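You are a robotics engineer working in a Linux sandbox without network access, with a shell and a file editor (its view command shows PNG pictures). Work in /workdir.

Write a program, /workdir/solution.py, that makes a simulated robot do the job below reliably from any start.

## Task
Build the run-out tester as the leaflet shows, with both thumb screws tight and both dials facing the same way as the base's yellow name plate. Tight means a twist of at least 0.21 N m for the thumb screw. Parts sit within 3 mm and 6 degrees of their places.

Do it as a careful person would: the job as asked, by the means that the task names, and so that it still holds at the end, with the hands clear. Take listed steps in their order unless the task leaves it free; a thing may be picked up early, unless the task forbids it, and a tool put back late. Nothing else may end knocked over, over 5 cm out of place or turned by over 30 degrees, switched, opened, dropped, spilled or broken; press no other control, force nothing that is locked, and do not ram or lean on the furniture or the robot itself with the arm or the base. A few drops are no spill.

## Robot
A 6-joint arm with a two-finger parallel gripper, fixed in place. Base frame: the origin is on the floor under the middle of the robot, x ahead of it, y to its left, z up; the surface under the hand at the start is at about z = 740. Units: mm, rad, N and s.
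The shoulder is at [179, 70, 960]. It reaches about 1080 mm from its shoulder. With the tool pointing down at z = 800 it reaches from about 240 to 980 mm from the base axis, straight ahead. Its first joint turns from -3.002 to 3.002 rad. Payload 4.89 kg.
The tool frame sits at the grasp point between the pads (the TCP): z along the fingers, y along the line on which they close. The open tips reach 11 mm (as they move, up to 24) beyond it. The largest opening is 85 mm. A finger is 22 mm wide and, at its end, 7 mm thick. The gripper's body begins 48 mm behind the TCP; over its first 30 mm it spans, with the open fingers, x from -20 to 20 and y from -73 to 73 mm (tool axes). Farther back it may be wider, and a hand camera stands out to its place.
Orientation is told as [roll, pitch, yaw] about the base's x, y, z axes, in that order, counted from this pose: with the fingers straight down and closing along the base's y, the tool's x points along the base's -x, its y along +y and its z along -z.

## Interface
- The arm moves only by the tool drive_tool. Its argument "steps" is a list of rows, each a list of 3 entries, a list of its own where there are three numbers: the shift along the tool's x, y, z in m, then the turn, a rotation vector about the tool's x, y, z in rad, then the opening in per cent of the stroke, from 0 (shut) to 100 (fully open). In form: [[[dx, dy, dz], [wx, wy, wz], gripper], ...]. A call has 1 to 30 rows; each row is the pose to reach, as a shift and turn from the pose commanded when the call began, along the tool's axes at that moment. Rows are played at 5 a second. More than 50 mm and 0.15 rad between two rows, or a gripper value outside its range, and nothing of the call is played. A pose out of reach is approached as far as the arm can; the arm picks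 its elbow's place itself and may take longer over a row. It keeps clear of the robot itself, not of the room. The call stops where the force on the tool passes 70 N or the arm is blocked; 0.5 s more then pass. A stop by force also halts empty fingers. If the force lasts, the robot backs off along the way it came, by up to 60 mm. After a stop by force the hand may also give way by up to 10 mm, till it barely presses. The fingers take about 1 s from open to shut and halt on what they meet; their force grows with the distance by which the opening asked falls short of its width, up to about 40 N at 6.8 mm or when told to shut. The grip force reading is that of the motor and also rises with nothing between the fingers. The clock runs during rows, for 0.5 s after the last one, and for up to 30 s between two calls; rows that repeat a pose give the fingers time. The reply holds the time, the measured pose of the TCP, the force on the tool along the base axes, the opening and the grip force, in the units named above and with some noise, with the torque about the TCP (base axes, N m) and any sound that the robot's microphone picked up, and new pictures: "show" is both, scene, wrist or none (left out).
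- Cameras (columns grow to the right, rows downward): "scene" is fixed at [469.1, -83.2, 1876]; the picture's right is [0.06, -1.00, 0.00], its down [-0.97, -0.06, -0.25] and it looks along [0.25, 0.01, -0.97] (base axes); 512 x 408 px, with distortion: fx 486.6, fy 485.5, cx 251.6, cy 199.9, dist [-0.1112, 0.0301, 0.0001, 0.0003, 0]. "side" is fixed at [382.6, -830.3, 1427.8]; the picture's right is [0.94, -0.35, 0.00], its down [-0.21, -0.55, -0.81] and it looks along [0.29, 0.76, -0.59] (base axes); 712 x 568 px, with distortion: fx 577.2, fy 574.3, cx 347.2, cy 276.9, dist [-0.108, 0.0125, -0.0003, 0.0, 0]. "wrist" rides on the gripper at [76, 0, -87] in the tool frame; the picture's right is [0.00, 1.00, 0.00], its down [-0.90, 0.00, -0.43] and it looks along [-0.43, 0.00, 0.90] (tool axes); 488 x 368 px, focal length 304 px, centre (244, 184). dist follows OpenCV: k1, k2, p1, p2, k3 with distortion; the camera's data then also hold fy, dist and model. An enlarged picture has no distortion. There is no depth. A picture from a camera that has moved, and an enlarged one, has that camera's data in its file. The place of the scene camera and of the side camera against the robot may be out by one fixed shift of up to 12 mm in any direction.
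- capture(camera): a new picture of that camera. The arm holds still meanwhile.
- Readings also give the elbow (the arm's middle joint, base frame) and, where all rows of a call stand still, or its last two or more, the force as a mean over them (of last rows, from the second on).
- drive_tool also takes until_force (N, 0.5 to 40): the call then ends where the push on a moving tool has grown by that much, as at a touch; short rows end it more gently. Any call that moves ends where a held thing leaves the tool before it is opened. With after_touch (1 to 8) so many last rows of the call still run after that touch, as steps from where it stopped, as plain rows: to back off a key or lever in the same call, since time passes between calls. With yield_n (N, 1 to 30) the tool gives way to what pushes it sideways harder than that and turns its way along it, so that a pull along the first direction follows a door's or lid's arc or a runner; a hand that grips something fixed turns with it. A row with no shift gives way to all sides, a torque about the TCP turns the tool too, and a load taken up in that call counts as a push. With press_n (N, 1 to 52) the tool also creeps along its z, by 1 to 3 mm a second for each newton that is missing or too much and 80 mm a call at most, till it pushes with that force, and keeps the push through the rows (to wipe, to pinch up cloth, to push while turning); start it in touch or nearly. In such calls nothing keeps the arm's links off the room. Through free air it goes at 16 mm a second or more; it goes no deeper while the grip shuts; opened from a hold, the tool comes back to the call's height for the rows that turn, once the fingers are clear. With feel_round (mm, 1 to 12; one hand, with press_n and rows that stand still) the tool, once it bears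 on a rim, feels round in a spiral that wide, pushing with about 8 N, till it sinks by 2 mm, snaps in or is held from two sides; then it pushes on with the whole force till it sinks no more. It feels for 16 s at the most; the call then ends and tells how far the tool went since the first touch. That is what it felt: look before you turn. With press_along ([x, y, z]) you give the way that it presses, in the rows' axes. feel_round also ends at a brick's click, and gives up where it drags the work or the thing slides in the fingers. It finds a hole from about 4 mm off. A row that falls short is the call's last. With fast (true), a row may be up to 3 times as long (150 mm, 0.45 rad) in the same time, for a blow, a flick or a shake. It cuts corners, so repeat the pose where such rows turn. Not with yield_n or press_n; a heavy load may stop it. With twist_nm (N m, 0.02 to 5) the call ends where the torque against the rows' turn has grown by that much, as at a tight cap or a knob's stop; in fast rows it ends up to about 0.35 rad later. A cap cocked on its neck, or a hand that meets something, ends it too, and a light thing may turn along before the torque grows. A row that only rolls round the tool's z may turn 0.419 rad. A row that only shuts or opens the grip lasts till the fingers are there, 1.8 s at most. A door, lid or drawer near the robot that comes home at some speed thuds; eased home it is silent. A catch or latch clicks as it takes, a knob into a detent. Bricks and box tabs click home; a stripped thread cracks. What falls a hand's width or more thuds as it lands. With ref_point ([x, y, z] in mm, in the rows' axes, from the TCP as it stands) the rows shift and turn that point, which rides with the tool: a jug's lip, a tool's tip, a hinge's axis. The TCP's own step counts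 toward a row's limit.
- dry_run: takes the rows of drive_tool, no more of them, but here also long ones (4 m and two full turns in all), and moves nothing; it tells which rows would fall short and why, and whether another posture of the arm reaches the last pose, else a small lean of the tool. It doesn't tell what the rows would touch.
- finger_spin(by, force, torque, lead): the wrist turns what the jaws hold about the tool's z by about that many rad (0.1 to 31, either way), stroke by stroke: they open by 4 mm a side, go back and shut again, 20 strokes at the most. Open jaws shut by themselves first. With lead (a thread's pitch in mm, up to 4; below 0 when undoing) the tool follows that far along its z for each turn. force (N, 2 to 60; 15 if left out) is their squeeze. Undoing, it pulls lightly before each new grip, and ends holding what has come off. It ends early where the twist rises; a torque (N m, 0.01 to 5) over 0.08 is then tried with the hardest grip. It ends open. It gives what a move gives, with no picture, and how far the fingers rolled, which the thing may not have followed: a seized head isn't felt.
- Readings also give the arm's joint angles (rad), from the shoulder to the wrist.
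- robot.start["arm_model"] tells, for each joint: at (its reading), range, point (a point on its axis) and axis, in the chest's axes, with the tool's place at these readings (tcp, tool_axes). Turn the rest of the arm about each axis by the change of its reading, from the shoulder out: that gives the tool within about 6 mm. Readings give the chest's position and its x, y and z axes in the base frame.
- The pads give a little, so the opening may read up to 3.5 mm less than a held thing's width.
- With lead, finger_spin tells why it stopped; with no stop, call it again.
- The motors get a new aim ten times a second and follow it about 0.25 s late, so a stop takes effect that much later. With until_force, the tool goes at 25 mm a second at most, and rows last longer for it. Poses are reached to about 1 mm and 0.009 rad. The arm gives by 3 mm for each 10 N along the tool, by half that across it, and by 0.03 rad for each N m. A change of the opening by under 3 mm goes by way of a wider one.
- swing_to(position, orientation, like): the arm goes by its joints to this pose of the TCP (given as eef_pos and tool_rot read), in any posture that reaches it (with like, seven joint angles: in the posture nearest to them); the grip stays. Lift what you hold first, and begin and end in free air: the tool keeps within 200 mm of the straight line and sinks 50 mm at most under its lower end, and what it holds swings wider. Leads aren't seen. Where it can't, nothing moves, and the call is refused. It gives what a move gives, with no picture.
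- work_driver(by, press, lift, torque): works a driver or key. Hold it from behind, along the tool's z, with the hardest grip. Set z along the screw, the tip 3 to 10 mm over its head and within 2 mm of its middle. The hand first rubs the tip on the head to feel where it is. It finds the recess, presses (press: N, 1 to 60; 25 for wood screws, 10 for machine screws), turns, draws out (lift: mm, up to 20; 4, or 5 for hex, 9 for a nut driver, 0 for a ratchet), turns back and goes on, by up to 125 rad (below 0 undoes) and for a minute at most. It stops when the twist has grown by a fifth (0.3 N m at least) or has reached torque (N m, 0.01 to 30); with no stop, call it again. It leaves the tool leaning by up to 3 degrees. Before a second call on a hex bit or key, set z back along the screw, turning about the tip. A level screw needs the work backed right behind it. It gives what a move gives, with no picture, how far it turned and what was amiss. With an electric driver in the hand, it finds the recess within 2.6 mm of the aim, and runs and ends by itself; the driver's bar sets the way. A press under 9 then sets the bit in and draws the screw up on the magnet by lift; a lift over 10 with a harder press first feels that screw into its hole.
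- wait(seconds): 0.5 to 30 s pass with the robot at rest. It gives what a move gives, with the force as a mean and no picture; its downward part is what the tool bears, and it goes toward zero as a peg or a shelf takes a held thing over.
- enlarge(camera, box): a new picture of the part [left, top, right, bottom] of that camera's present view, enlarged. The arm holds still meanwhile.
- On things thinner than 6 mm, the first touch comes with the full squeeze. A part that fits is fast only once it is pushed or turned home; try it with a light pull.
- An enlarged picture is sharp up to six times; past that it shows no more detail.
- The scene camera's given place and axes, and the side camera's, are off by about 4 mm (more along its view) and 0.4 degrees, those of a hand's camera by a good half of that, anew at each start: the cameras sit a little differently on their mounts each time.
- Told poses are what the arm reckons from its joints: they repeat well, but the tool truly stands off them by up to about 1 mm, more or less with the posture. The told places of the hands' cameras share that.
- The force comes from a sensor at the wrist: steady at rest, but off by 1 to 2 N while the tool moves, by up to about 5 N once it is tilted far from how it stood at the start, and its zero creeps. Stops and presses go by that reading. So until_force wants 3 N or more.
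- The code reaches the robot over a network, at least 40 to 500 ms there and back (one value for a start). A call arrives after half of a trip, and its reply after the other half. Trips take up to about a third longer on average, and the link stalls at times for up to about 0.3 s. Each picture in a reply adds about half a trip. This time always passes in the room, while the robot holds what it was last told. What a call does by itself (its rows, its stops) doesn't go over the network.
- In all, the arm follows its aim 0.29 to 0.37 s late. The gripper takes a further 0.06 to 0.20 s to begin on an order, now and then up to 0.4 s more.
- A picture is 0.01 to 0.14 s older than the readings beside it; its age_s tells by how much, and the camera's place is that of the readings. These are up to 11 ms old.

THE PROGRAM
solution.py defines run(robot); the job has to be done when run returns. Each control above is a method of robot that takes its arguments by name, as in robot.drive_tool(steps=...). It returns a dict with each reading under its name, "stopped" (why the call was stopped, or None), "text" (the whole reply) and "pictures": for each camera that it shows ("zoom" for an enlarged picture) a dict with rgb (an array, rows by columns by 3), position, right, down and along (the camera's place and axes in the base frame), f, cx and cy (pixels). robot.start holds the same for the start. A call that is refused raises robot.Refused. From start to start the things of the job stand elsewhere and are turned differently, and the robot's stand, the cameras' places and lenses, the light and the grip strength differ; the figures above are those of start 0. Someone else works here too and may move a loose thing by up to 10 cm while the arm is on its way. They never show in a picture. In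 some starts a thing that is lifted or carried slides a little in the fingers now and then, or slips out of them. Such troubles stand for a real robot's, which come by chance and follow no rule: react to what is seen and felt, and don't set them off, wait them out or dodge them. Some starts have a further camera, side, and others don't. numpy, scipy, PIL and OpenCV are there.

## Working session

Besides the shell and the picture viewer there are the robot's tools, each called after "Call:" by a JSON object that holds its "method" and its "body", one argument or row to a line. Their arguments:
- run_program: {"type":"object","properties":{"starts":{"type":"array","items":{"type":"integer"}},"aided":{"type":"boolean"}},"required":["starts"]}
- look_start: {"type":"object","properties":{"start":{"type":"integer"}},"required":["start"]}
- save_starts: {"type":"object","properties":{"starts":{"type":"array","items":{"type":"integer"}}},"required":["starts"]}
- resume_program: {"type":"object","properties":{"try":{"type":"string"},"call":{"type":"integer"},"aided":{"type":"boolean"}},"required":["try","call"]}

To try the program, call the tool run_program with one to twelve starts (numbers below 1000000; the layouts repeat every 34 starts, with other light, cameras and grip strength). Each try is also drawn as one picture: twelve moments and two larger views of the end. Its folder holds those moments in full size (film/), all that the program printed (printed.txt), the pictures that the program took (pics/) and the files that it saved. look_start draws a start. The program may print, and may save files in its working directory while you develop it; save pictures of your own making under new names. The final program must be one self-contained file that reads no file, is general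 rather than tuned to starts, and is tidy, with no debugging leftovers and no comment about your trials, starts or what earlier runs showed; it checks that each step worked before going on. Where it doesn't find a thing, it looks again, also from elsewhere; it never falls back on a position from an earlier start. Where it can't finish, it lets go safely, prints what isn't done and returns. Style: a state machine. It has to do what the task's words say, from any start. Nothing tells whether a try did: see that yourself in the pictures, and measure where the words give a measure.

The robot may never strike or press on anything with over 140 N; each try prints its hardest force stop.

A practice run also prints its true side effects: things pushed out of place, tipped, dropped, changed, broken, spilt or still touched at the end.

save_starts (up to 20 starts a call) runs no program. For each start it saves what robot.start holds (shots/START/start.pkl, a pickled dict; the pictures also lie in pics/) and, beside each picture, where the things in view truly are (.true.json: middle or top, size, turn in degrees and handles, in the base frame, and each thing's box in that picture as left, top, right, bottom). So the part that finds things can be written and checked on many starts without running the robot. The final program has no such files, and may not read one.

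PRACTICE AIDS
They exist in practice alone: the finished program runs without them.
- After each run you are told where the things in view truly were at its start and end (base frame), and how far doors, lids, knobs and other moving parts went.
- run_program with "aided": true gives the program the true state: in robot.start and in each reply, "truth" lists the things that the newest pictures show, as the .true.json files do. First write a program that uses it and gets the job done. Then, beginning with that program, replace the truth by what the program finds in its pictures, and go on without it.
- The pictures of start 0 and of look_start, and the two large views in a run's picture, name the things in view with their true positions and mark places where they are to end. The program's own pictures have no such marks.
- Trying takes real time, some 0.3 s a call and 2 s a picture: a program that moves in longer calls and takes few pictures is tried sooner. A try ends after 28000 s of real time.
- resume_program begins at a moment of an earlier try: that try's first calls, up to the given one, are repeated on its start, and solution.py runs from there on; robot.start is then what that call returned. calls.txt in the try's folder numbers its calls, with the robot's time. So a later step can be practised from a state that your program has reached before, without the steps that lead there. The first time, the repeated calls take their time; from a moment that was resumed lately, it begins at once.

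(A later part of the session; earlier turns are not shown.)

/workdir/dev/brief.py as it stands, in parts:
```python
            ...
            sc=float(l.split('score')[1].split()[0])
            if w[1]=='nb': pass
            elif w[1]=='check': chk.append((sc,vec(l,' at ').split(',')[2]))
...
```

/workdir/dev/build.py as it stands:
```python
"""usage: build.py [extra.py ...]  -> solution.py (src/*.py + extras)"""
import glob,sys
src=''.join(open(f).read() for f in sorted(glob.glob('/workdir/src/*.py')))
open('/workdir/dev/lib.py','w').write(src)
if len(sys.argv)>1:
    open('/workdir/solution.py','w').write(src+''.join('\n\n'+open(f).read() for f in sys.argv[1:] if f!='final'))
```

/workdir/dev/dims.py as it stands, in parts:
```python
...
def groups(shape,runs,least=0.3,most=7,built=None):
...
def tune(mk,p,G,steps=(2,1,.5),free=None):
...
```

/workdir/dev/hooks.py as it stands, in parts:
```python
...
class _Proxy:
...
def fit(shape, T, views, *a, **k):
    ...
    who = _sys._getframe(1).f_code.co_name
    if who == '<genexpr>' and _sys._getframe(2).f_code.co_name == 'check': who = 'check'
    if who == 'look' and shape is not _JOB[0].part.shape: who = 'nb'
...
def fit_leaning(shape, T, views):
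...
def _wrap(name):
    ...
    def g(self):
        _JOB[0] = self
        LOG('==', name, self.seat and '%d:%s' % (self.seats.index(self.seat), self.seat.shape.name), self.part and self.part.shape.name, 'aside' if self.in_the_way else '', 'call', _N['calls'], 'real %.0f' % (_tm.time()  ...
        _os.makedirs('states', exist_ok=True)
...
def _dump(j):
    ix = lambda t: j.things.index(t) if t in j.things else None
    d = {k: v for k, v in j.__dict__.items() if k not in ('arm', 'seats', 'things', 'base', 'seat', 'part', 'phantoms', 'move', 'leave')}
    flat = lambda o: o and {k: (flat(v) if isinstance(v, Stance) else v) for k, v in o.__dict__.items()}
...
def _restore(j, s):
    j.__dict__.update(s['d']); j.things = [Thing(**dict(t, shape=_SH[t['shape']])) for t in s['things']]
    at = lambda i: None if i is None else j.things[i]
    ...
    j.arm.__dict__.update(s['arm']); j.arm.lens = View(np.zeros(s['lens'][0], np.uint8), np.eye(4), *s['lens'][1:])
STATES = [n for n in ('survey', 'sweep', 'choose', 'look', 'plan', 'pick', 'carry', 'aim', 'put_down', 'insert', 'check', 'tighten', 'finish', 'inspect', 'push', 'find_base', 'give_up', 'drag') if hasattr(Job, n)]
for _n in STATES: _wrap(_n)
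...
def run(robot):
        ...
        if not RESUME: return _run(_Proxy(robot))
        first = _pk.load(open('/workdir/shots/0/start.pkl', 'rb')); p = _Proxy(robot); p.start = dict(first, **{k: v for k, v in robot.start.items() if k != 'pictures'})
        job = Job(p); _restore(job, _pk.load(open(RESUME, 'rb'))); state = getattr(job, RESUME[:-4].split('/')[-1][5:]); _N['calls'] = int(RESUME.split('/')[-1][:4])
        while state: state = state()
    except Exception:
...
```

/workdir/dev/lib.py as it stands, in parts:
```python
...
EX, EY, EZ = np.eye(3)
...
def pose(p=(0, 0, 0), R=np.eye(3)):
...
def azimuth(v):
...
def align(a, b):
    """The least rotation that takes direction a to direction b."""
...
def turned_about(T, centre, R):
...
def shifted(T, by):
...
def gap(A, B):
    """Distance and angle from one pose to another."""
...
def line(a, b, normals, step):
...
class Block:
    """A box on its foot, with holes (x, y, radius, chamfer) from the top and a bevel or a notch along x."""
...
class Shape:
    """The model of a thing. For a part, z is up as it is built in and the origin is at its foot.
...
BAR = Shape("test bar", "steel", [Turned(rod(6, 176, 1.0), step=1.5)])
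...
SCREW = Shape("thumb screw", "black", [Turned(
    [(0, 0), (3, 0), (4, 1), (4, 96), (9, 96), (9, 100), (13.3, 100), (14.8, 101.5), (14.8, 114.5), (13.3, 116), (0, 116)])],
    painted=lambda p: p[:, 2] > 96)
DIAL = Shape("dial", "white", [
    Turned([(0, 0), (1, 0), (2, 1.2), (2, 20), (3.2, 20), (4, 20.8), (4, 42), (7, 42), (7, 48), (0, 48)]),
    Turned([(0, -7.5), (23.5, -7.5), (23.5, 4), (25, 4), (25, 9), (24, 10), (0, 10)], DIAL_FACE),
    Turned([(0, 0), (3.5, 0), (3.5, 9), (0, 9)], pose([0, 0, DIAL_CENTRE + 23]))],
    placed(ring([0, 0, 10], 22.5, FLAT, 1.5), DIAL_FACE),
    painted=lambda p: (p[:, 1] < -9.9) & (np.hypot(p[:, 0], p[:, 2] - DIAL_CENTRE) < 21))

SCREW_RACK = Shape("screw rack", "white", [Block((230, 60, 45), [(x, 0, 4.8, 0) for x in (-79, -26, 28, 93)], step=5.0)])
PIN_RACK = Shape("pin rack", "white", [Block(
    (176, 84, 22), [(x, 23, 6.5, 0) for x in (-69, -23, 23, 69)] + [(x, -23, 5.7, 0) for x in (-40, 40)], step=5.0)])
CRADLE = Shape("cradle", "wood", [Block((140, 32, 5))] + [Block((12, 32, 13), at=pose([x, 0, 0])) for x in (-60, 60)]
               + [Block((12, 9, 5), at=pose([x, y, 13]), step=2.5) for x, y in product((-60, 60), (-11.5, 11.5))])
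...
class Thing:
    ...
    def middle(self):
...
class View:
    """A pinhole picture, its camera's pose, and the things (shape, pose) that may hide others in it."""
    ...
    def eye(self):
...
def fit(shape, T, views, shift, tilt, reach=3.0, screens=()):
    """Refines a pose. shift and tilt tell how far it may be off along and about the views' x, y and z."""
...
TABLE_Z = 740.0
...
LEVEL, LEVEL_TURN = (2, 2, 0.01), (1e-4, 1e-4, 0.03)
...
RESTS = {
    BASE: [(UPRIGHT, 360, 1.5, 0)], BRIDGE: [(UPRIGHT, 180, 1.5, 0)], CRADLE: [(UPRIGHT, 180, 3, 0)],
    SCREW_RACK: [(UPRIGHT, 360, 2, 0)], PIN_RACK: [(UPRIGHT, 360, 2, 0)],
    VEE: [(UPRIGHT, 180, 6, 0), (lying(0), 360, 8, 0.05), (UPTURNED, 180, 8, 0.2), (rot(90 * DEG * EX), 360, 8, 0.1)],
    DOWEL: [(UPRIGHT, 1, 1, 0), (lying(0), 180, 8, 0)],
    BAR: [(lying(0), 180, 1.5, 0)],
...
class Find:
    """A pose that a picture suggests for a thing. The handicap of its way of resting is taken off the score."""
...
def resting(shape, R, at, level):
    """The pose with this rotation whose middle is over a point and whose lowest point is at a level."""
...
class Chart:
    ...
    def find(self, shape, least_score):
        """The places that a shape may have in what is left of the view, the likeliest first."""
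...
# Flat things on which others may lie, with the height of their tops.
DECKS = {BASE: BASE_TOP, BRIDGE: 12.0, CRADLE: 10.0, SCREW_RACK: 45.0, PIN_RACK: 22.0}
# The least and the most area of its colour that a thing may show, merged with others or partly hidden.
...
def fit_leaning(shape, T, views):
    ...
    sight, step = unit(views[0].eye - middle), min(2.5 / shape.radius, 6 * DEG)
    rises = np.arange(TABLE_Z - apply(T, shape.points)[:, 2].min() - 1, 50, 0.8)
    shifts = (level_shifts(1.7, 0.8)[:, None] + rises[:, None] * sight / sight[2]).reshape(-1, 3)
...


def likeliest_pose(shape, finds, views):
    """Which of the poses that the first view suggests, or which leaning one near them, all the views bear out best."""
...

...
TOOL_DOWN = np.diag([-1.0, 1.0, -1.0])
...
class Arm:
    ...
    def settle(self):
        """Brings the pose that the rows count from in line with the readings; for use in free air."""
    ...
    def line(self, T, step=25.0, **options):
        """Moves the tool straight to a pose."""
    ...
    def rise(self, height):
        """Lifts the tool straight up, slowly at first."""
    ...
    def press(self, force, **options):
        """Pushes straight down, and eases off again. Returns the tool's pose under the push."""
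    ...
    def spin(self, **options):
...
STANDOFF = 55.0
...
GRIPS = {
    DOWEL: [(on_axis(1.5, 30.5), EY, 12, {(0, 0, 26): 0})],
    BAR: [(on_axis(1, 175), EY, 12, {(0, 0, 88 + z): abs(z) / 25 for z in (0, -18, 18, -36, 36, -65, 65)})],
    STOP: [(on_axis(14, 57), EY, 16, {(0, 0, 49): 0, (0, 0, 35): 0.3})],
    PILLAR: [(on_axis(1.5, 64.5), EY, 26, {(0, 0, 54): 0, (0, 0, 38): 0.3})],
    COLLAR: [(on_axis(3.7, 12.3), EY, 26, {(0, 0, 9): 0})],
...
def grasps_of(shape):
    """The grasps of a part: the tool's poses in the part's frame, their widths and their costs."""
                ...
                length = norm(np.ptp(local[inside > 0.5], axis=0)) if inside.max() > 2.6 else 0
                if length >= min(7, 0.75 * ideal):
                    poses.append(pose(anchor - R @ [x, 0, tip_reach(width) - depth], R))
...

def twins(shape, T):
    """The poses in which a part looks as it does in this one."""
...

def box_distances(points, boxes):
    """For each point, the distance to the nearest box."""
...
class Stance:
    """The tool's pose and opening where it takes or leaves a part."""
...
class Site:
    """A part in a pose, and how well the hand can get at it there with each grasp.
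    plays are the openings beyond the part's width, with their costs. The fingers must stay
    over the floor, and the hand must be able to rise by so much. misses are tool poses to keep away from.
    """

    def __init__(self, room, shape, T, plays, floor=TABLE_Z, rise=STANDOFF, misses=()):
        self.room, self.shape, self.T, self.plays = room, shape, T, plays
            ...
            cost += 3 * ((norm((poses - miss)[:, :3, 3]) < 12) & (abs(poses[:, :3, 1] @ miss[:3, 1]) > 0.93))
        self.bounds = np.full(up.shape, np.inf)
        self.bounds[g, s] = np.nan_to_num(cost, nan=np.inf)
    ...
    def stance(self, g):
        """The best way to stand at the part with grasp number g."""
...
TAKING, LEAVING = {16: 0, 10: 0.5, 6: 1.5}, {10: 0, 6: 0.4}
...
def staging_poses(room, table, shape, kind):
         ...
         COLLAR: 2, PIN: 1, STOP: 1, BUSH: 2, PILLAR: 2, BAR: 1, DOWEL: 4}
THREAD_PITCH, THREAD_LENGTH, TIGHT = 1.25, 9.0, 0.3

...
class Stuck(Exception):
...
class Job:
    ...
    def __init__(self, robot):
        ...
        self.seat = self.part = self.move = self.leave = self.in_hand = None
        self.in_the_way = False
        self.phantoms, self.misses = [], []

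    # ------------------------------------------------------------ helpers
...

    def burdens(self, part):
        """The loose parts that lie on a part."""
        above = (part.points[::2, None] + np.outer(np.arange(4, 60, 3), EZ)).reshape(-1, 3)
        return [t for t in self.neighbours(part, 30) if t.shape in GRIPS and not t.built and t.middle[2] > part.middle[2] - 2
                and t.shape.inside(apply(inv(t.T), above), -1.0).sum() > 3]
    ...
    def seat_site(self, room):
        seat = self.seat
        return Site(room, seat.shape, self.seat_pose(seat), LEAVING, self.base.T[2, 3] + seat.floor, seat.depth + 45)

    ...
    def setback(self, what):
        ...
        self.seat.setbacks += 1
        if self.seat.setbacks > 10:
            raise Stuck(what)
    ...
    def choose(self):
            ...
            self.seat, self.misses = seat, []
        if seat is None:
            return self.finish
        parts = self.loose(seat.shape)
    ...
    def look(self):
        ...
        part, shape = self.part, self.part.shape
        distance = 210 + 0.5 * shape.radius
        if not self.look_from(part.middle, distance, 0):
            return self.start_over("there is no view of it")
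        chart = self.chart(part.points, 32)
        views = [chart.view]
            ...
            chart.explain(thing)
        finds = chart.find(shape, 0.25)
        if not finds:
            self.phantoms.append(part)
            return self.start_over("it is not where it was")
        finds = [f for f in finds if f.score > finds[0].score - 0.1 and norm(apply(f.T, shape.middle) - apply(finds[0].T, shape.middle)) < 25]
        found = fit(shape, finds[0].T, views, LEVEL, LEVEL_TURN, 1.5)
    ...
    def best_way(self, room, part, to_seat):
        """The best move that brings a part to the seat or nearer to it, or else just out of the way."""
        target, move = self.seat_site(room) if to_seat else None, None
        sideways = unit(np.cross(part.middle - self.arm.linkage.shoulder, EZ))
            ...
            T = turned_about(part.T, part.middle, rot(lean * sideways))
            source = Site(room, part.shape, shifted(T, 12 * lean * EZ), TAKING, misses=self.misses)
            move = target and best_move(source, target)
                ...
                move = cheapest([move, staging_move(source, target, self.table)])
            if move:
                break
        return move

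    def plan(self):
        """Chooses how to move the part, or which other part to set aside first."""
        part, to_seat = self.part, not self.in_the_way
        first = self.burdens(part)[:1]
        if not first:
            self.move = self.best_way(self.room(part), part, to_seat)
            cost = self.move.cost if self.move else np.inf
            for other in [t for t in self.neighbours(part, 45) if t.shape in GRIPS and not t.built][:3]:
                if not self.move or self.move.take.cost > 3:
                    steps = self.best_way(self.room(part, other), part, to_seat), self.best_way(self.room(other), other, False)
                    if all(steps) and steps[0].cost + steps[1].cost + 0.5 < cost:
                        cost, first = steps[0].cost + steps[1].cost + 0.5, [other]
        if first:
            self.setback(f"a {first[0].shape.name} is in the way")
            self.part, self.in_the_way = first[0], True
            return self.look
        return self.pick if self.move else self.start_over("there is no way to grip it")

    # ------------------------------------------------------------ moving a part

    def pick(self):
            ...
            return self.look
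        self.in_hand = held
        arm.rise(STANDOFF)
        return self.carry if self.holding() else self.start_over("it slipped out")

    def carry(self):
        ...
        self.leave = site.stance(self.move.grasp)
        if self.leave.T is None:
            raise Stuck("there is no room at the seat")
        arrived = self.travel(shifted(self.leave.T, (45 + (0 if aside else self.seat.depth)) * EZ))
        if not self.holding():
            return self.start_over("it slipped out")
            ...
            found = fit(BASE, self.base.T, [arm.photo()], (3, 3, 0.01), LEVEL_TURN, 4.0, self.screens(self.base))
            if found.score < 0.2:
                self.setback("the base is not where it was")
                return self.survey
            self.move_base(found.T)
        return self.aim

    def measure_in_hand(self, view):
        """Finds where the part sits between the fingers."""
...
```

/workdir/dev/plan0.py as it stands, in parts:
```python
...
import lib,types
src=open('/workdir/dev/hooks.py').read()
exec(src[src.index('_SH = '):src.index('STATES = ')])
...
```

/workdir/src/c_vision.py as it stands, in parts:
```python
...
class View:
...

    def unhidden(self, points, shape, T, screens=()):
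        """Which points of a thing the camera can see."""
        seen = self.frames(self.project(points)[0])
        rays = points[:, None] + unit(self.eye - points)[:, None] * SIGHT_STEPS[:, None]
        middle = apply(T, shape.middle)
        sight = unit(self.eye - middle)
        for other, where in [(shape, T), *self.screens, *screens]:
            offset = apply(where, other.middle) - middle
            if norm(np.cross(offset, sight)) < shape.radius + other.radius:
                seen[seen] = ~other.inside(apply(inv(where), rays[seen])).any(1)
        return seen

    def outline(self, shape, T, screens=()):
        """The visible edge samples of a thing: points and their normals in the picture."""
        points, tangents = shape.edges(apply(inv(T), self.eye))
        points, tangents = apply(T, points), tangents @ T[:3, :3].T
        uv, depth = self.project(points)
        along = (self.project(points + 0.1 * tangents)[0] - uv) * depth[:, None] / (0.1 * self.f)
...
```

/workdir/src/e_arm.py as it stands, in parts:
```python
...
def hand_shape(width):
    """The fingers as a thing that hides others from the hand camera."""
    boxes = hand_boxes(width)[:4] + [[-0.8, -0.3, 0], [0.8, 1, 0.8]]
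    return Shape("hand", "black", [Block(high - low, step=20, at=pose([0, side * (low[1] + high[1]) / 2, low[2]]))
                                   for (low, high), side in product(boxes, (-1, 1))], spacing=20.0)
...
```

View /tmp/a.png

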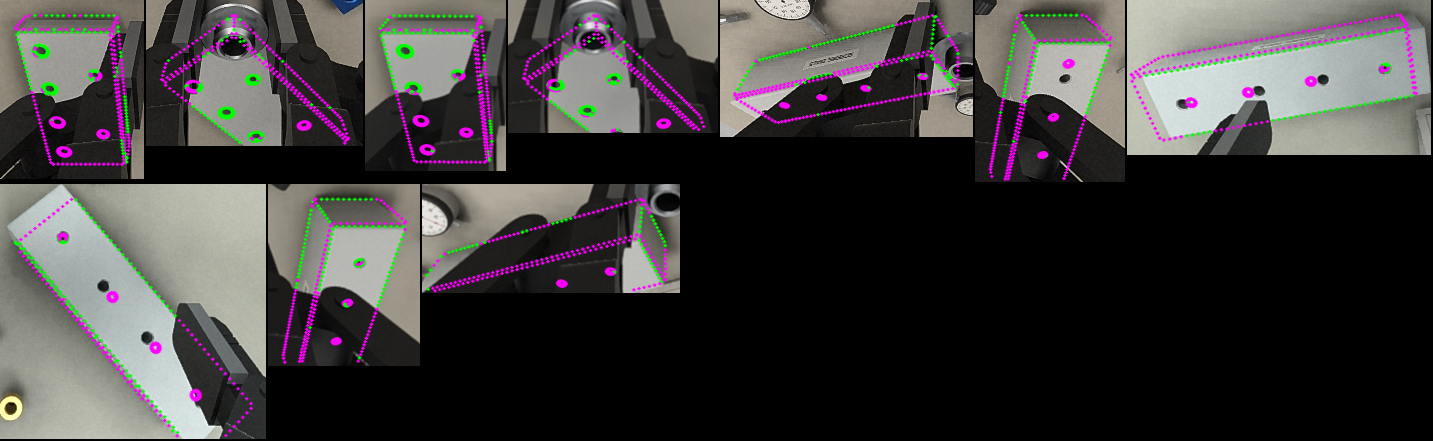

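```bash
cd /workdir && cat > dev/ed.py <<'E'
A,B,C,D,E_,F,G,H=['/workdir/'+f for f in('src/a_head.py','src/b_shapes.py','src/c_vision.py','src/d_survey.py','src/e_arm.py','src/f_plan.py','src/g_job.py','dev/hooks.py')]
def sub(f,a,b,n=1):
    s=open(f).read(); assert s.count(a)>=1,(f,a); open(f,'w').write(s.replace(a,b) if n==0 else s.replace(a,b,n))
def span(f,a,b,new):
    """replace from the start of a up to (not including) b; b=None: to the end"""
    s=open(f).read(); i=s.index(a); j=len(s) if b is None else s.index(b,i+1); open(f,'w').write(s[:i]+new+s[j:])
E
cd dev && python3 - <<'E'
from ed import *
span(C,'    def unhidden(','    def outline(','''    def unhidden(self, points, shape, T, screens=()):
        """Which points of a thing the camera can see."""
        seen, sights = self.frames(self.project(points)[0]), unit(self.eye - points)
        rays = points[seen, None] + sights[seen, None] * SIGHT_STEPS[:, None]
        seen[seen] = ~shape.inside(apply(inv(T), rays)).any(1)
        for other, where in [*self.screens, *screens]:
            offsets = apply(where, other.middle) - points
            along = (offsets * sights).sum(1)
            behind = seen & (norm(offsets - along[:, None] * sights) < other.radius) & (along > -other.radius)
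            if behind.any():
                steps = along[behind, None] + np.linspace(-1, 1, 60) * other.radius
                steps = np.clip(steps, 0.8, norm(self.eye - points[behind])[:, None])
                rays = points[behind, None] + sights[behind, None] * steps[..., None]
                seen[behind] = ~other.inside(apply(inv(where), rays)).any(1)
        return seen

''')
sub(E_,'''    boxes = hand_boxes(width)[:4] + [[-0.8, -0.3, 0], [0.8, 1, 0.8]]
''','''    knuckle = [(-20, 8, -65), (20, width / 2 + 8, tip_reach(width) - 45)]
    boxes = np.vstack([hand_boxes(width)[:5], [knuckle]]) + [[-0.8, -0.3, 0], [0.8, 1, 0.8]]
''')
E
cat > /tmp/cfg.py <<'E'
def _choose(self):
    for shape in (PIN_RACK, SCREW_RACK):
        self.part = self.loose(shape)[0]; m = self.part.middle; prev = None
        for slant in (0, 45, 45, 45):
            if self.look_from(m, 300, slant * DEG, prev):
                v = self.arm.photo(self.part.points, 15); prev = unit(m - v.eye)
                if slant: prev = rot(0.3 * EZ) @ prev
    return None
Job.choose = _choose
E
cd .. && python3 dev/build.py dev/hooks.py /tmp/cfg.py
```

```text
(no output)
```

Call:
{"method": "run_program", "body": {
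  "starts": [11],
  "aided": true
}}

```text
start 11: the program ran to its end; ended at 123 s after 53 calls; force stops 0; side effects: none; picture: runs/011_start11/film.png
truly, at the start (base frame, mm): tester base middle [713.0, -77.0, 753.0], turned -91.0 degrees; steel dowel middle [741.0, 322.0, 756.0], turned 93.0 degrees; steel dowel middle [874.0, 320.0, 756.0], turned -9.0 degrees; steel dowel middle [796.0, 85.0, 756.0], turned -59.0 degrees; steel dowel middle [833.0, 346.0, 756.0], turned -147.0 degrees; brass end stop middle [649.0, 322.0, 769.0], turned -154.0 degrees; vee block middle [894.0, 180.0, 757.0], turned -119.0 degrees; vee block middle [679.0, 151.0, 757.0], turned -87.0 degrees; test bar middle [549.0, -112.0, 746.0], turned -99.0 degrees; bridge pillar middle [508.0, -291.0, 776.0], turned 172.0 degrees; bridge pillar middle [568.0, -464.0, 776.0], turned 129.0 degrees; tester bridge middle [862.0, -81.0, 746.0], turned -86.0 degrees; clamp collar middle [726.0, -355.0, 746.0], turned 38.0 degrees; clamp collar middle [745.0, -511.0, 746.0], turned 119.0 degrees; brass stem bush middle [556.0, -240.0, 750.0], turned -40.0 degrees; brass stem bush middle [998.0, -388.0, 750.0], turned 87.0 degrees
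truly, at the end (base frame, mm): tester base middle [713.0, -77.0, 753.0], turned -91.0 degrees; steel dowel middle [741.0, 322.0, 756.0], turned 93.0 degrees; steel dowel middle [874.0, 320.0, 756.0], turned -9.0 degrees; steel dowel middle [796.0, 85.0, 756.0], turned -59.0 degrees; steel dowel middle [833.0, 346.0, 756.0], turned -147.0 degrees; brass end stop middle [649.0, 322.0, 769.0], turned -154.0 degrees; vee block middle [894.0, 180.0, 757.0], turned -119.0 degrees; vee block middle [679.0, 151.0, 757.0], turned -87.0 degrees; test bar middle [549.0, -112.0, 746.0], turned -99.0 degrees; bridge pillar middle [508.0, -291.0, 776.0], turned 172.0 degrees; bridge pillar middle [568.0, -464.0, 776.0], turned 129.0 degrees; tester bridge middle [862.0, -81.0, 746.0], turned -86.0 degrees; clamp collar middle [726.0, -355.0, 746.0], turned 38.0 degrees; clamp collar middle [745.0, -511.0, 746.0], turned 119.0 degrees; brass stem bush middle [556.0, -240.0, 750.0], turned -40.0 degrees; brass stem bush middle [998.0, -388.0, 750.0], turned 87.0 degrees
```

```bash
cd /workdir/dev; cat > s.py <<'E'
from dims import *
runs=['011_start11']
mk=lambda p:Shape('r','white',[Block(p[:3],[(x*p[3],p[4],p[5],1) for x in (-1.5,-.5,.5,1.5)]+[(x*p[6],-p[7],p[8],1) for x in (-1,1)],bevel=p[9],step=4.)],spacing=12.)
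G=groups(PIN_RACK,runs,.9,4); print([len(g[0]) for g in G])
p=tune(mk,[184,88,26,46,23,6.5,40,23,5.7,2],G,(2,1,.5,.5))
ims=[overlay(v,[(mk(p),T)],1) for vs,T in G for v in vs[:3]]
mk2=lambda p:Shape('r','white',[Block(p[:3],[(x,p[9],p[7],1) for x in p[3:7]],bevel=p[8],step=4.)],spacing=12.)
G=groups(SCREW_RACK,runs,.9,4); print([len(g[0]) for g in G])
best=max(((tune(mk2,[L,W,h,-79,-26,28,93,4.3,2,0],[[G[0][0],G[0][1]]],(),None),fit(mk2([L,W,h,-79,-26,28,93,4.3,2,0]),G[0][1],G[0][0],(5,5,.01),LEVEL_TURN,6.).score) for L in (220,230,240) for W in (56,62) for h in (40,46,52,58,64)),key=lambda x:x[1]); print(best)
p=tune(mk2,best[0],G,(3,2,1,.5,.5))
ims+=[overlay(v,[(mk2(p),T)],1) for vs,T in G for v in vs[:3]]
sheet(ims,'/tmp/a.png')
E
time python3 s.py
```

```text
[4]
[182.   88.   28.   46.   23.    6.5  40.   23.    5.7   0. ] 0.426
[176.   88.   28.   46.   23.    5.5  41.   23.    5.7   0. ] 0.497
[176.   88.   28.   46.5  24.    6.   41.   22.5   5.2   0. ] 0.561
[176.   88.   28.   46.5  24.    6.   40.5  22.5   5.2   0. ] 0.565
[4]
(array([240. ,  62. ,  52. , -79. , -26. ,  28. ,  93. ,   4.3,   2. ,   0. ]), np.float64(0.23921917887428482))
[240.   59.   52.  -79.  -23.   31.   93.    4.3  -1.    0. ] 0.34
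[240.   59.   52.  -79.  -23.   31.   93.    4.3  -1.    0. ] 0.34
[240.   58.   52.  -79.  -23.   31.   93.    3.3  -1.    0. ] 0.396
[240.   58.   52.  -79.  -23.   31.   93.    3.3  -1.    0. ] 0.396
[240.   58.   52.  -79.  -23.   31.   93.    3.3  -1.    0. ] 0.396
real	0m47.040s
user	0m46.904s
sys	0m0.132s
```

View /tmp/a.png

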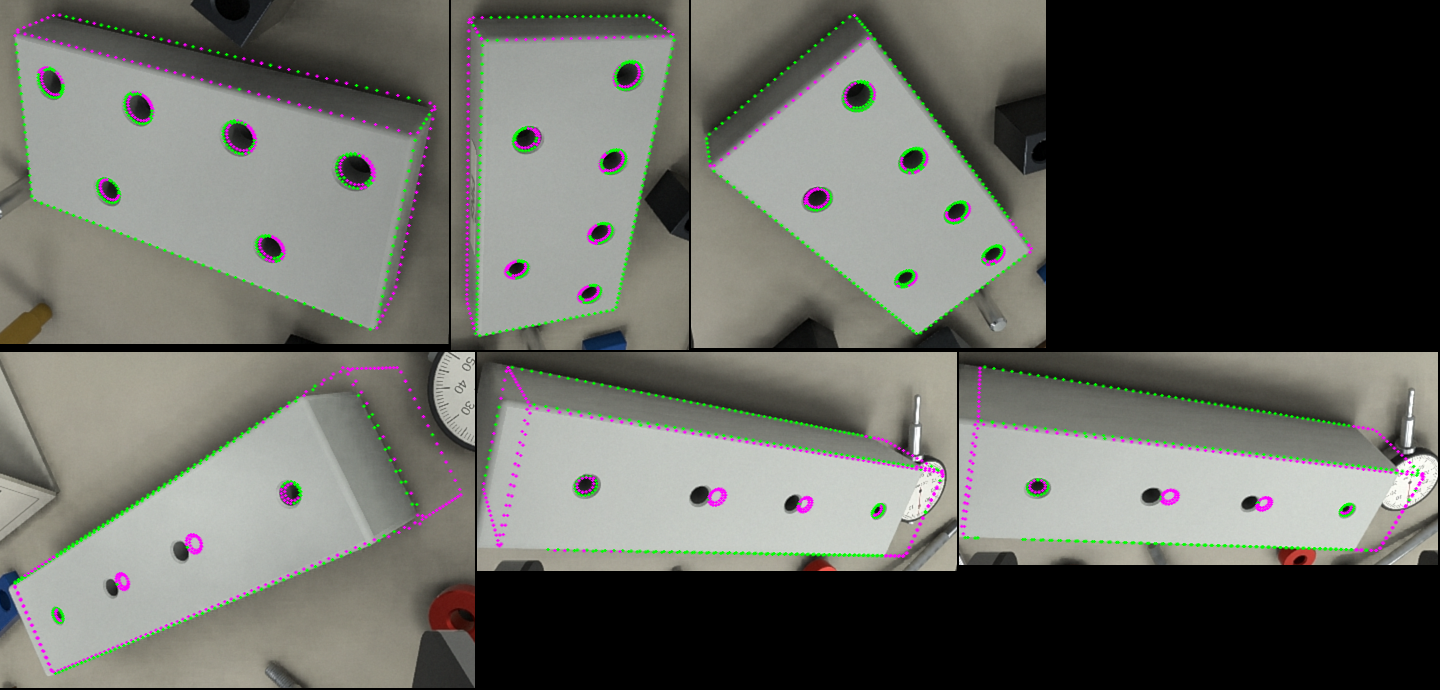

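```bash
cd /workdir/dev; cat > s.py <<'E'
from dims import *
runs=['011_start11']
mk2=lambda p:Shape('r','white',[Block(p[:3],[(x*p[3],0,p[5],1) for x in (-1,1)]+[(x*p[4],0,p[6],1) for x in (-1,1)],step=4.)],spacing=12.)
G=groups(SCREW_RACK,runs,.9,4)
c=[(fit(mk2(p),G[0][1]@pose([dx,0,0]),G[0][0],(5,5,.01),LEVEL_TURN,5.),p) for dx in (-7,0,7) for p in ([230,58,h,86,27,4,4] for h in (48,52))]
f,p=max(c,key=lambda x:x[0].score); G[0][1]=f.T; print(f.score,p)
p=tune(mk2,p,G,(4,2,1,.5))
sheet([overlay(v,[(mk2(p),T)],1) for vs,T in G for v in vs[:3]],'/tmp/a.png')
E
time python3 s.py
```

```text
0.30188618909031 [230, 58, 52, 86, 27, 4, 4]
[230.  58.  52.  90.  27.  -4.   4.] 0.437
[230.  60.  52.  90.  27.  -4.   4.] 0.576
[230.  60.  52.  90.  27.  -4.   4.] 0.576
[230.   59.5  52.   90.   27.   -4.    3.5] 0.618
real	0m9.681s
user	0m9.794s
sys	0m0.076s
```

View /tmp/a.png

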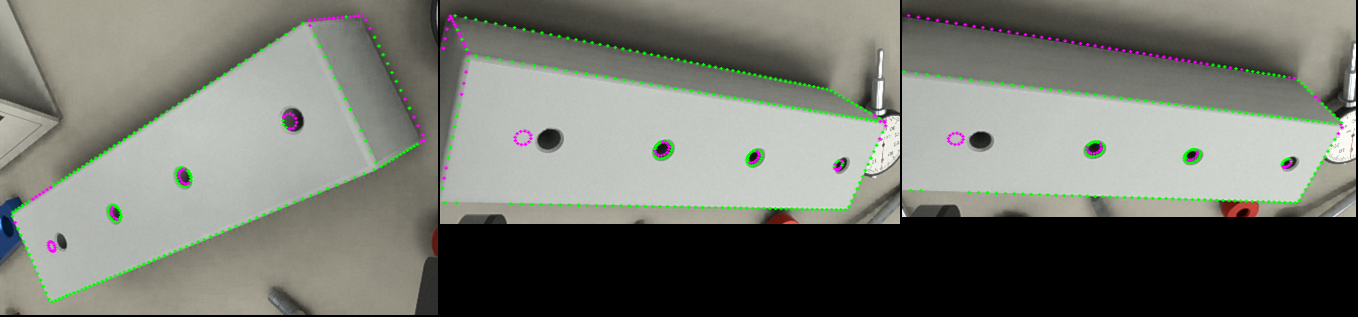

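```bash
cd /workdir/dev && python3 - <<'E'
from ed import *
span(B,'SCREW_RACK = Shape','CRADLE = Shape','''SCREW_RACK = Shape("screw rack", "white", [Block((230, 60, 52), [(x, 0, 4.3, 0.6) for x in (-80, -27, 27, 91)], step=5.0)])
PIN_RACK = Shape("pin rack", "white", [Block(
    (176, 88, 28), [(x, 24, 6.3, 0.7) for x in (-70, -23, 23, 70)] + [(x, -22.5, 5.4, 0.8) for x in (-40, 40)], step=5.0)])
''')
sub(D,'SCREW_RACK: 45.0, PIN_RACK: 22.0','SCREW_RACK: 52.0, PIN_RACK: 28.0')
sub(D,'''    rises = np.arange(TABLE_Z - apply(T, shape.points)[:, 2].min() - 1, 50, 0.8)''','''    rises = np.arange(max(TABLE_Z - apply(T, shape.points)[:, 2].min() - 1, -55), 55, 0.8)''')
span(D,'def likeliest_pose(',None,'''def is_supported(shape, T, screens):
    """Whether a thing can rest in a tilted or raised pose: it touches another, and sinks into nothing."""
    points = apply(T, shape.points)
    touches, sinks = ([other.inside(apply(inv(P), points), grow).any() for other, P in screens] for grow in (3.5, -3.0))
    return any(touches) and not any(sinks) and points[:, 2].min() > TABLE_Z - 2


def likeliest_pose(shape, finds, views):
    """Which of the poses that the first view suggests, or which leaning one near them, all the views bear out best."""
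    fits = [fit(shape, f.T, views, LEVEL, LEVEL_TURN, 1.5) for f in finds]
    plain = max(zip(fits, finds), key=lambda pair: pair[0].score - pair[1].handicap)[0]
    leaning = fit_leaning(shape, plain.T, views)
    raised = abs(apply(leaning.T, shape.points) - apply(plain.T, shape.points))[:, 2].max()
    doubt = 0.05 if raised > 3 and is_supported(shape, leaning.T, views[0].screens) else 0.22
    return leaning.T if leaning.score > plain.score + doubt else plain.T
''')
sub(F,'{(0, 0, 26): 0})]','{(0, 0, 26): 0, (0, 0, 29.5): 0.1})]')
sub(F,'min(7, 0.75 * ideal)','min(4.5, 0.75 * ideal)')
sub(F,'''def twins(''','''def blindness(grasps):
    """The cost of each grasp for hiding the part's foot behind the fingers or putting it out of the hand camera's view."""
    foot = -np.einsum("gji,gj->gi", grasps[:, :3, :3], grasps[:, :3, 3])
    angle = np.arctan2(76 - foot[:, 0], foot[:, 2] + 87) / DEG
    return np.clip((angle - 33) / 8, 0, 1) * np.clip(norm(foot) - 25, 0, None) / 12 + 0.2 * np.clip(3 - angle, 0, None)


def twins(''')
sub(F,'''    over the floor, and the hand must be able to rise by so much. misses are tool poses to keep away from.
''','''    over the floor, and the hand must be able to rise by so much. misses are tool poses to keep
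    away from, and aimed tells that the camera has to see the part's foot.
''')
sub(F,'misses=()):','misses=(), aimed=False):')
sub(F,'''        self.bounds = np.full(up.shape''','''        cost += blindness(self.grasps)[g] if aimed else 0
        self.bounds = np.full(up.shape''')
sub(G,'seat.depth + 45)','seat.depth + 45,\n                    aimed=seat.shape is not BAR)')
sub(G,'''        self.in_the_way = False
        self.phantoms, self.misses = [], []
''','''        self.phantoms, self.misses, self.waiting = [], [], []
        self.trouble = None
''')
sub(G,'self.seat.setbacks > 10','self.seat.setbacks > 14')
sub(G,'        if seat is None:\n','        if seat is None or self.trouble:\n')
sub(G,'''        self.in_the_way = False
        return self.look
''','''        self.waiting = []
        return self.look

    def turn_to(self, other):
        """Lets the part wait while another is set aside."""
        self.setback(f"the {other.shape.name} is in the way")
        self.waiting.append(self.part)
        self.part = other
        return self.look
''')
sub(G,'''        distance = 210 + 0.5 * shape.radius
''','''        distance = 210 + 0.5 * shape.radius
        for other in self.burdens(part):
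            return self.turn_to(other)
''')
sub(G,"if t.shape in GRIPS and not t.built and t.middle[2]","if self.movable(t) and t.middle[2]")
sub(G,'''    def burdens(''','''    def movable(self, thing):
        return thing.shape in GRIPS and not thing.built and thing not in self.waiting

    def lift_for(self, part):
        """How far a part has to rise to be free of what is round it."""
        points, low = self.room(part).points, part.points[:, 2].min()
        beside = cKDTree(part.points[:, :2]).query(points[:, :2], distance_upper_bound=8)[0] < 8
        return max(STANDOFF, min(points[beside, 2].max(initial=0) - low + 12, 110))

    def burdens(''')
sub(G,'''        finds = chart.find(shape, 0.25)
''','''        finds = chart.find(shape, 0.25)
        known = fit(shape, part.T, views, LEVEL, LEVEL_TURN, 2.5, self.screens(part))
        if known.score > 0.4 and not any(same_place(shape, known.T, f.T) for f in finds):
            finds = sorted([*finds, Find(known.T, known.score - 0.05, 0.05)], key=lambda f: -f.score)
''')
sub(F,'''def box_distances(''','''def same_place(shape, A, B):
    return cKDTree(apply(A, shape.points)).query(apply(B, shape.points))[0].max() < 4


def box_distances(''')
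sub(G,'TAKING, misses=self.misses)','TAKING, rise=lift, misses=self.misses)')
sub(G,'target, move = self.seat_site(room) if to_seat else None, None','target, lift = self.seat_site(room) if to_seat else None, self.lift_for(part)')
sub(G,'''            if move:
                break
        return move
''','''            if move:
                return move
        return None
''')
span(G,'    def plan(self):','    # ------------------------------------------------------------ moving a part','''    def plan(self):
        """Chooses how to move the part, or which other part to set aside first."""
        part, to_seat = self.part, not self.waiting
        for other in self.burdens(part):
            return self.turn_to(other)
        self.move = self.best_way(self.room(part), part, to_seat)
        if not self.move or to_seat and self.move.take.cost > 3:
            options = {}
            for other in filter(self.movable, self.neighbours(part, 45)[:4]):
                after = self.best_way(self.room(part, other), part, to_seat)
                if after and (not self.move or after.cost < self.move.cost - 2):
                    first = self.best_way(self.room(other), other, False)
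                    options[other] = after.cost + (first.cost if first else 40)
            if options and (not self.move or min(options.values()) < self.move.cost):
                return self.turn_to(min(options, key=options.get))
        return self.pick if self.move else self.start_over("there is no way to grip it")

''')
sub(G,'''        self.in_hand = held
        arm.rise(STANDOFF)
''','''        self.in_hand = held
        arm.rise(self.lift_for(part))
''')
span(G,'        if self.leave.T is None:','        arrived =','''        if self.leave.T is None:
            self.setback("there is no room at the target")
            return self.set_aside
''')
sub(G,'if found.score < 0.2:','if found.score < 0.2 and found.samples > 100:')
sub(G,'''            self.move_base(found.T)
        return self.aim
''','''            if found.score > 0.3 and found.samples > 100:
                self.move_base(found.T)
        return self.aim
''')
span(G,'    def measure_in_hand(',None,'''    def set_aside(self):
        """Looks for a free spot on which the part can be left as it is held."""
        room, shape = self.room(), self.part.shape
        poses = [T for kind in range(len(RESTS[shape])) for T in staging_poses(room, self.table, shape, kind)]
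        for T in poses:
            if Site(room, shape, T, LEAVING).stance(self.move.grasp).T is not None:
                self.move = replace(self.move, target=T, aside=True)
                return self.carry
        raise Stuck("there is no room to put it down")

    def measure_in_hand(self, view):
        """Finds where the part sits between the fingers; it may have slid or turned there."""
        shape, held = self.part.shape, self.in_hand
        own = [View(view.rgb, self.arm.mount, view.f, view.centre, [(view.screens[0][0], np.eye(4))])]
        tilt = (0.06, 0.06, 0.06) if shape is DIAL else (0.02, 0.06, 0.02)
        found = fit(shape, held, own, (0.35, 0.2, 0.6), tilt, 2.0)
        if found.score < 0.5 or norm(apply(found.T, shape.middle) - apply(held, shape.middle)) > 1.5:
            grip = (tip_reach(self.move.width) - 7) * EZ
            starts = [shifted(turned_about(held, grip, rot(a * DEG * EY)), [x, 0, z])
                      for x, z, a in product((-5, 0, 5), (-3, 0, 3, 6), (-18, -9, -4, 0, 4, 9, 18))]
            other = max((fit(shape, T, own, (1.5, 0.2, 2), tilt, 2.5) for T in starts), key=lambda f: f.score)
            found = other if other.score > found.score + 0.06 else found
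        return found

    def tool_for(self, target):
        """The tool's pose that puts the held part at a target, turned as little as may be from the present."""
        now, shape = self.arm.T @ self.in_hand, self.part.shape
        T = min(twins(shape, target), key=lambda P: gap(P, now)[1])
        if shape.round:
            T = pose(T[:3, 3], align(now[:3, 2], T[:3, 2]) @ now[:3, :3])
        return T @ inv(self.in_hand)

    def measure_mate(self, view):
        """Finds, in a close picture, the thing that the part goes into."""
        mate = self.seat.mate.part if self.seat.mate else self.base
        found = fit(mate.shape, mate.T, [view], (0.7, 0.7, 0.01), (1e-4, 1e-4, 0.002), 2.0, self.screens(mate))
        if found.score > 0.35 and self.seat.mate:
            mate.T = found.T
        elif found.score > 0.35:
            self.move_base(found.T)

    def aim(self):
        """Measures part and seat in one picture, close to each other."""
        arm, seat, part = self.arm, self.seat, self.part
        target, depth = (self.move.target, 0) if self.move.aside else (self.seat_pose(seat), seat.depth)
        arm.line(shifted(self.tool_for(target), (depth + 16) * EZ), 8.0, rest=2, until_force=8)
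        arm.settle()
        if not self.holding():
            return self.start_over("it slipped out")
        points = apply(arm.T @ self.in_hand, part.shape.points)
        view = arm.photo(np.vstack([points, points[points[:, 2] < points[:, 2].min() + 3] - 22 * EZ]), 12)
        found = self.measure_in_hand(view)
        if found.score > 0.25:
            self.in_hand = found.T
        if self.move.aside:
            return self.put_down
        self.measure_mate(view)
        return self.insert

    def let_go(self):
        arm = self.arm
        self.part.T, self.in_hand = arm.T @ self.in_hand, None
        arm.grip(self.leave.opening)
        arm.rise(STANDOFF)

    def put_down(self):
        """Lowers the part onto the table."""
        arm, T = self.arm, self.tool_for(self.move.target)
        arm.line(shifted(T, 5 * EZ), 5.0, until_force=6)
        arm.line(shifted(T, -4 * EZ), 1.0, until_force=3)
        self.let_go()
        self.part.T = resting(self.part.shape, self.move.target[:3, :3], self.part.middle, TABLE_Z)
        self.part = self.waiting[0] if self.waiting else self.part
        return self.choose

    def insert(self):
        """Slides the part into its seat and pushes it home. The bar goes in clear of the end stop."""
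        arm, seat = self.arm, self.seat
        T = shifted(self.tool_for(self.seat_pose(seat)), BAR_PLAY * (seat.shape is BAR) * self.base.T[:3, 0])
        arm.line(shifted(T, (seat.depth + 5) * EZ), 5.0, until_force=8)
        arm.line(shifted(T, -6 * EZ), 2.0, until_force=8)
        short = arm.T[2, 3] - T[2, 3]
        for feel in (short > max(seat.depth - 5, 1.2), True, True):
            short = arm.press(15, **({"feel_round": 4} if feel else {}))[2, 3] - T[2, 3]
            if short < 2.2 or seat.shape is BAR:
                break
        if not self.holding():
            arm.rise(seat.depth + STANDOFF)
            return self.start_over("it slipped out")
        if short > 2.8:
            arm.rise(seat.depth + 30 - min(short, seat.depth))
            self.setback("it does not go in")
            return self.aim if seat.setbacks % 3 else self.set_aside
        if seat.shape is BAR:
            self.slide_to_stop()
        self.let_go()
        return self.check

    def slide_to_stop(self):
        arm, along = self.arm, self.base.T[:3, 0]
        start = shifted(arm.T, 1.2 * EZ)
        arm.line(start, 1.0, rest=2)
        if arm.line(shifted(start, -(BAR_PLAY + 6) * along), 1.0, until_force=4):
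            arm.line(shifted(start, -BAR_PLAY * along), 2.0)
        arm.line(shifted(arm.goal, 0.6 * along - 1.0 * EZ), 1.0)

    def check(self):
        """Looks whether the part sits in its seat."""
        seat, part = self.seat, self.part
        view = self.arm.photo(apply(self.seat_pose(seat), part.shape.points), 16)
        T = self.seat_pose(seat)
        fits = {z: fit(part.shape, shifted(T, z * EZ), [view], (0.2, 0.2, 3), (0.005, 0.005, 0.1), 2.0, self.screens(part))
                for z in (0, 4, 8, 13)}
        found = fits[max(fits, key=lambda z: fits[z].score - 0.08 * (z > 0))]
        if found.score < 0.3 or found.T[2, 3] > T[2, 3] + 3.2 or gap(found.T, T)[1] > 4 * DEG:
            self.setback("it does not sit right")
            part.T = found.T
            return self.look
        part.T, part.built, seat.part = pose([*found.T[:2, 3], T[2, 3]], T[:3, :3]), True, part
        return self.tighten if seat.shape is SCREW else self.choose

    def tighten(self):
        """Grips the screw's head from above and turns it down until it is tight."""
        arm, part = self.arm, self.part
        head = apply(part.T, 110 * EZ) + (tip_reach(29.6) - 7) * EZ
        T = pose(head, rot((azimuth(head - arm.linkage.shoulder) - 0.2) * EZ) @ TOOL_DOWN)
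        self.travel(shifted(T, 40 * EZ), 42)
        arm.photo(part.points)
        arm.line(T, 4.0, until_force=6)
        for _ in range(3):
            arm.spin(by=31, force=15, torque=TIGHT, lead=THREAD_PITCH)
        arm.rise(STANDOFF)
        arm.photo(part.points)
        part.T = shifted(part.T, -THREAD_LENGTH * EZ)
        return self.choose

    def give_up(self):
        """Frees the hand. If even setting the part aside fails, it is lowered onto whatever is under it."""
        if self.in_hand is not None:
            self.arm.line(shifted(self.arm.goal, (TABLE_Z - self.arm.goal[2, 3]) * EZ), 4.0, until_force=4)
            self.leave = Stance(0, self.arm.T, self.arm.width + 10)
            self.let_go()
        return self.finish

    def finish(self):
        """Takes the hand away and reports."""
        self.travel(PARK)
        undone = [seat.shape.name for seat in self.seats if seat.part is None]
        print(f"Stopped, as {self.trouble}. Not done: {', '.join(undone)}." if self.trouble else "The run-out tester is built.")


def run(robot):
    job = Job(robot)
    state, stops = job.survey, 0
    while state and stops < 3:
        try:
            state = state()
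        except (Stuck, robot.Refused) as trouble:
            job.trouble, stops = job.trouble or str(trouble), stops + 1
            state = job.set_aside if job.in_hand is not None and stops == 1 else job.give_up
''')
sub(G,'THREAD_PITCH, THREAD','BAR_PLAY = 6.0\nTHREAD_PITCH, THREAD')
sub(H,"self.in_the_way","self.waiting")
sub(H,"'phantoms', ","'phantoms', 'waiting', ")
sub(H,"'give_up', 'drag')","'give_up', 'drag', 'set_aside')")
sub(H,"if who == '<genexpr>' and _sys._getframe(2).f_code.co_name == 'check': who = 'check'","if who == 'measure_mate': who = 'aim'")
sub(H,"        while state: state = state()","        job.seat.setbacks = 0\n        while state: state = state()")
sub(H,"    j.__dict__.update(s['d']);","    j.__dict__.update(s['d']); j.waiting = [];")
sub('/workdir/dev/brief.py',"            if w[1]=='nb': pass","            if w[1]=='nb' or w[1]=='likeliest_pose': pass")
E
echo "RESUME='/workdir/runs/010_start3/states/0282_look.pkl'" > /tmp/cfg.py; cd ..; python3 dev/build.py dev/hooks.py /tmp/cfg.py; cd dev; cat > s.py <<'E'
from plan0 import *
def rep(j,t):
    m=j.move; print('  ',j.part and j.part.shape.name,'%.1fs'%(time.time()-t), m and (round(m.cost,1),round(m.take.cost,1),m.aside,m.take.T[:3,3],m.take.T[:3,2],m.take.opening,m.target[:3,3],m.target[:3,2],grasps_of(j.part.shape)[0][m.grasp][:3,2:].T))
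for run,st,k0 in (('010_start3','0282_look',13),('010_start3','0282_look',18),('010_start10','0070_look',2)):
    j=offline(run,st); j.seat=j.seats[k0]
    if k0==18:
        for s in j.seats[13:18]:
            t=j.loose(s.shape)[0]; t.T=j.base.T@s.place; t.built=True; s.part=t
    p=j.part=j.part if j.part.shape is j.seat.shape else j.loose(j.seat.shape)[0]
    for k in range(3):
        t=time.time(); n=j.plan(); print(n.__name__,end=''); rep(j,t)
        if n.__name__=='pick':
            if not j.move.aside: break
            j.part.T=j.move.target; j.part=p; j.waiting=[]
        elif n.__name__=='survey': break
E
python3 s.py; sed -n 282,283p ../runs/010_start3/calls.txt
```

```text
pick   thumb screw 2.9s (np.float64(8.5), np.float64(3.9), True, array([ 872.26, -405.43,  774.82]), array([ 0.21,  0.35, -0.91]), np.float64(39.6), array([500.  , 397.68, 744.11]), array([-0.  , -0.99,  0.1 ]), array([[ -0.99,   0.  ,   0.13],
       [ 21.09,   0.  , 105.22]]))
pick   thumb screw 0.2s (np.float64(1.7), np.float64(1.0), False, array([500.  , 281.62, 767.75]), array([ 0.  ,  0.73, -0.69]), np.float64(45.6), array([695.96, 189.8 , 761.42]), array([-0.,  0.,  1.]), array([[  0.61,   0.  ,  -0.79],
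       [-11.37,   0.  , 117.9 ]]))
pick   dial 2.1s (np.float64(4.6), np.float64(1.0), False, array([ 641.19, -301.32,  765.76]), array([-0.26, -0.66, -0.71]), np.float64(66.0), array([695.74,  96.55, 805.41]), array([-0.,  0.,  1.]), array([[  0.  ,   0.71,  -0.71],
       [  0.  , -18.26,  80.02]]))
dowel: there is no way to grip it
survey   None 6.7s None
282 664.6 s enlarge
283 669.1 s drive_tool
```

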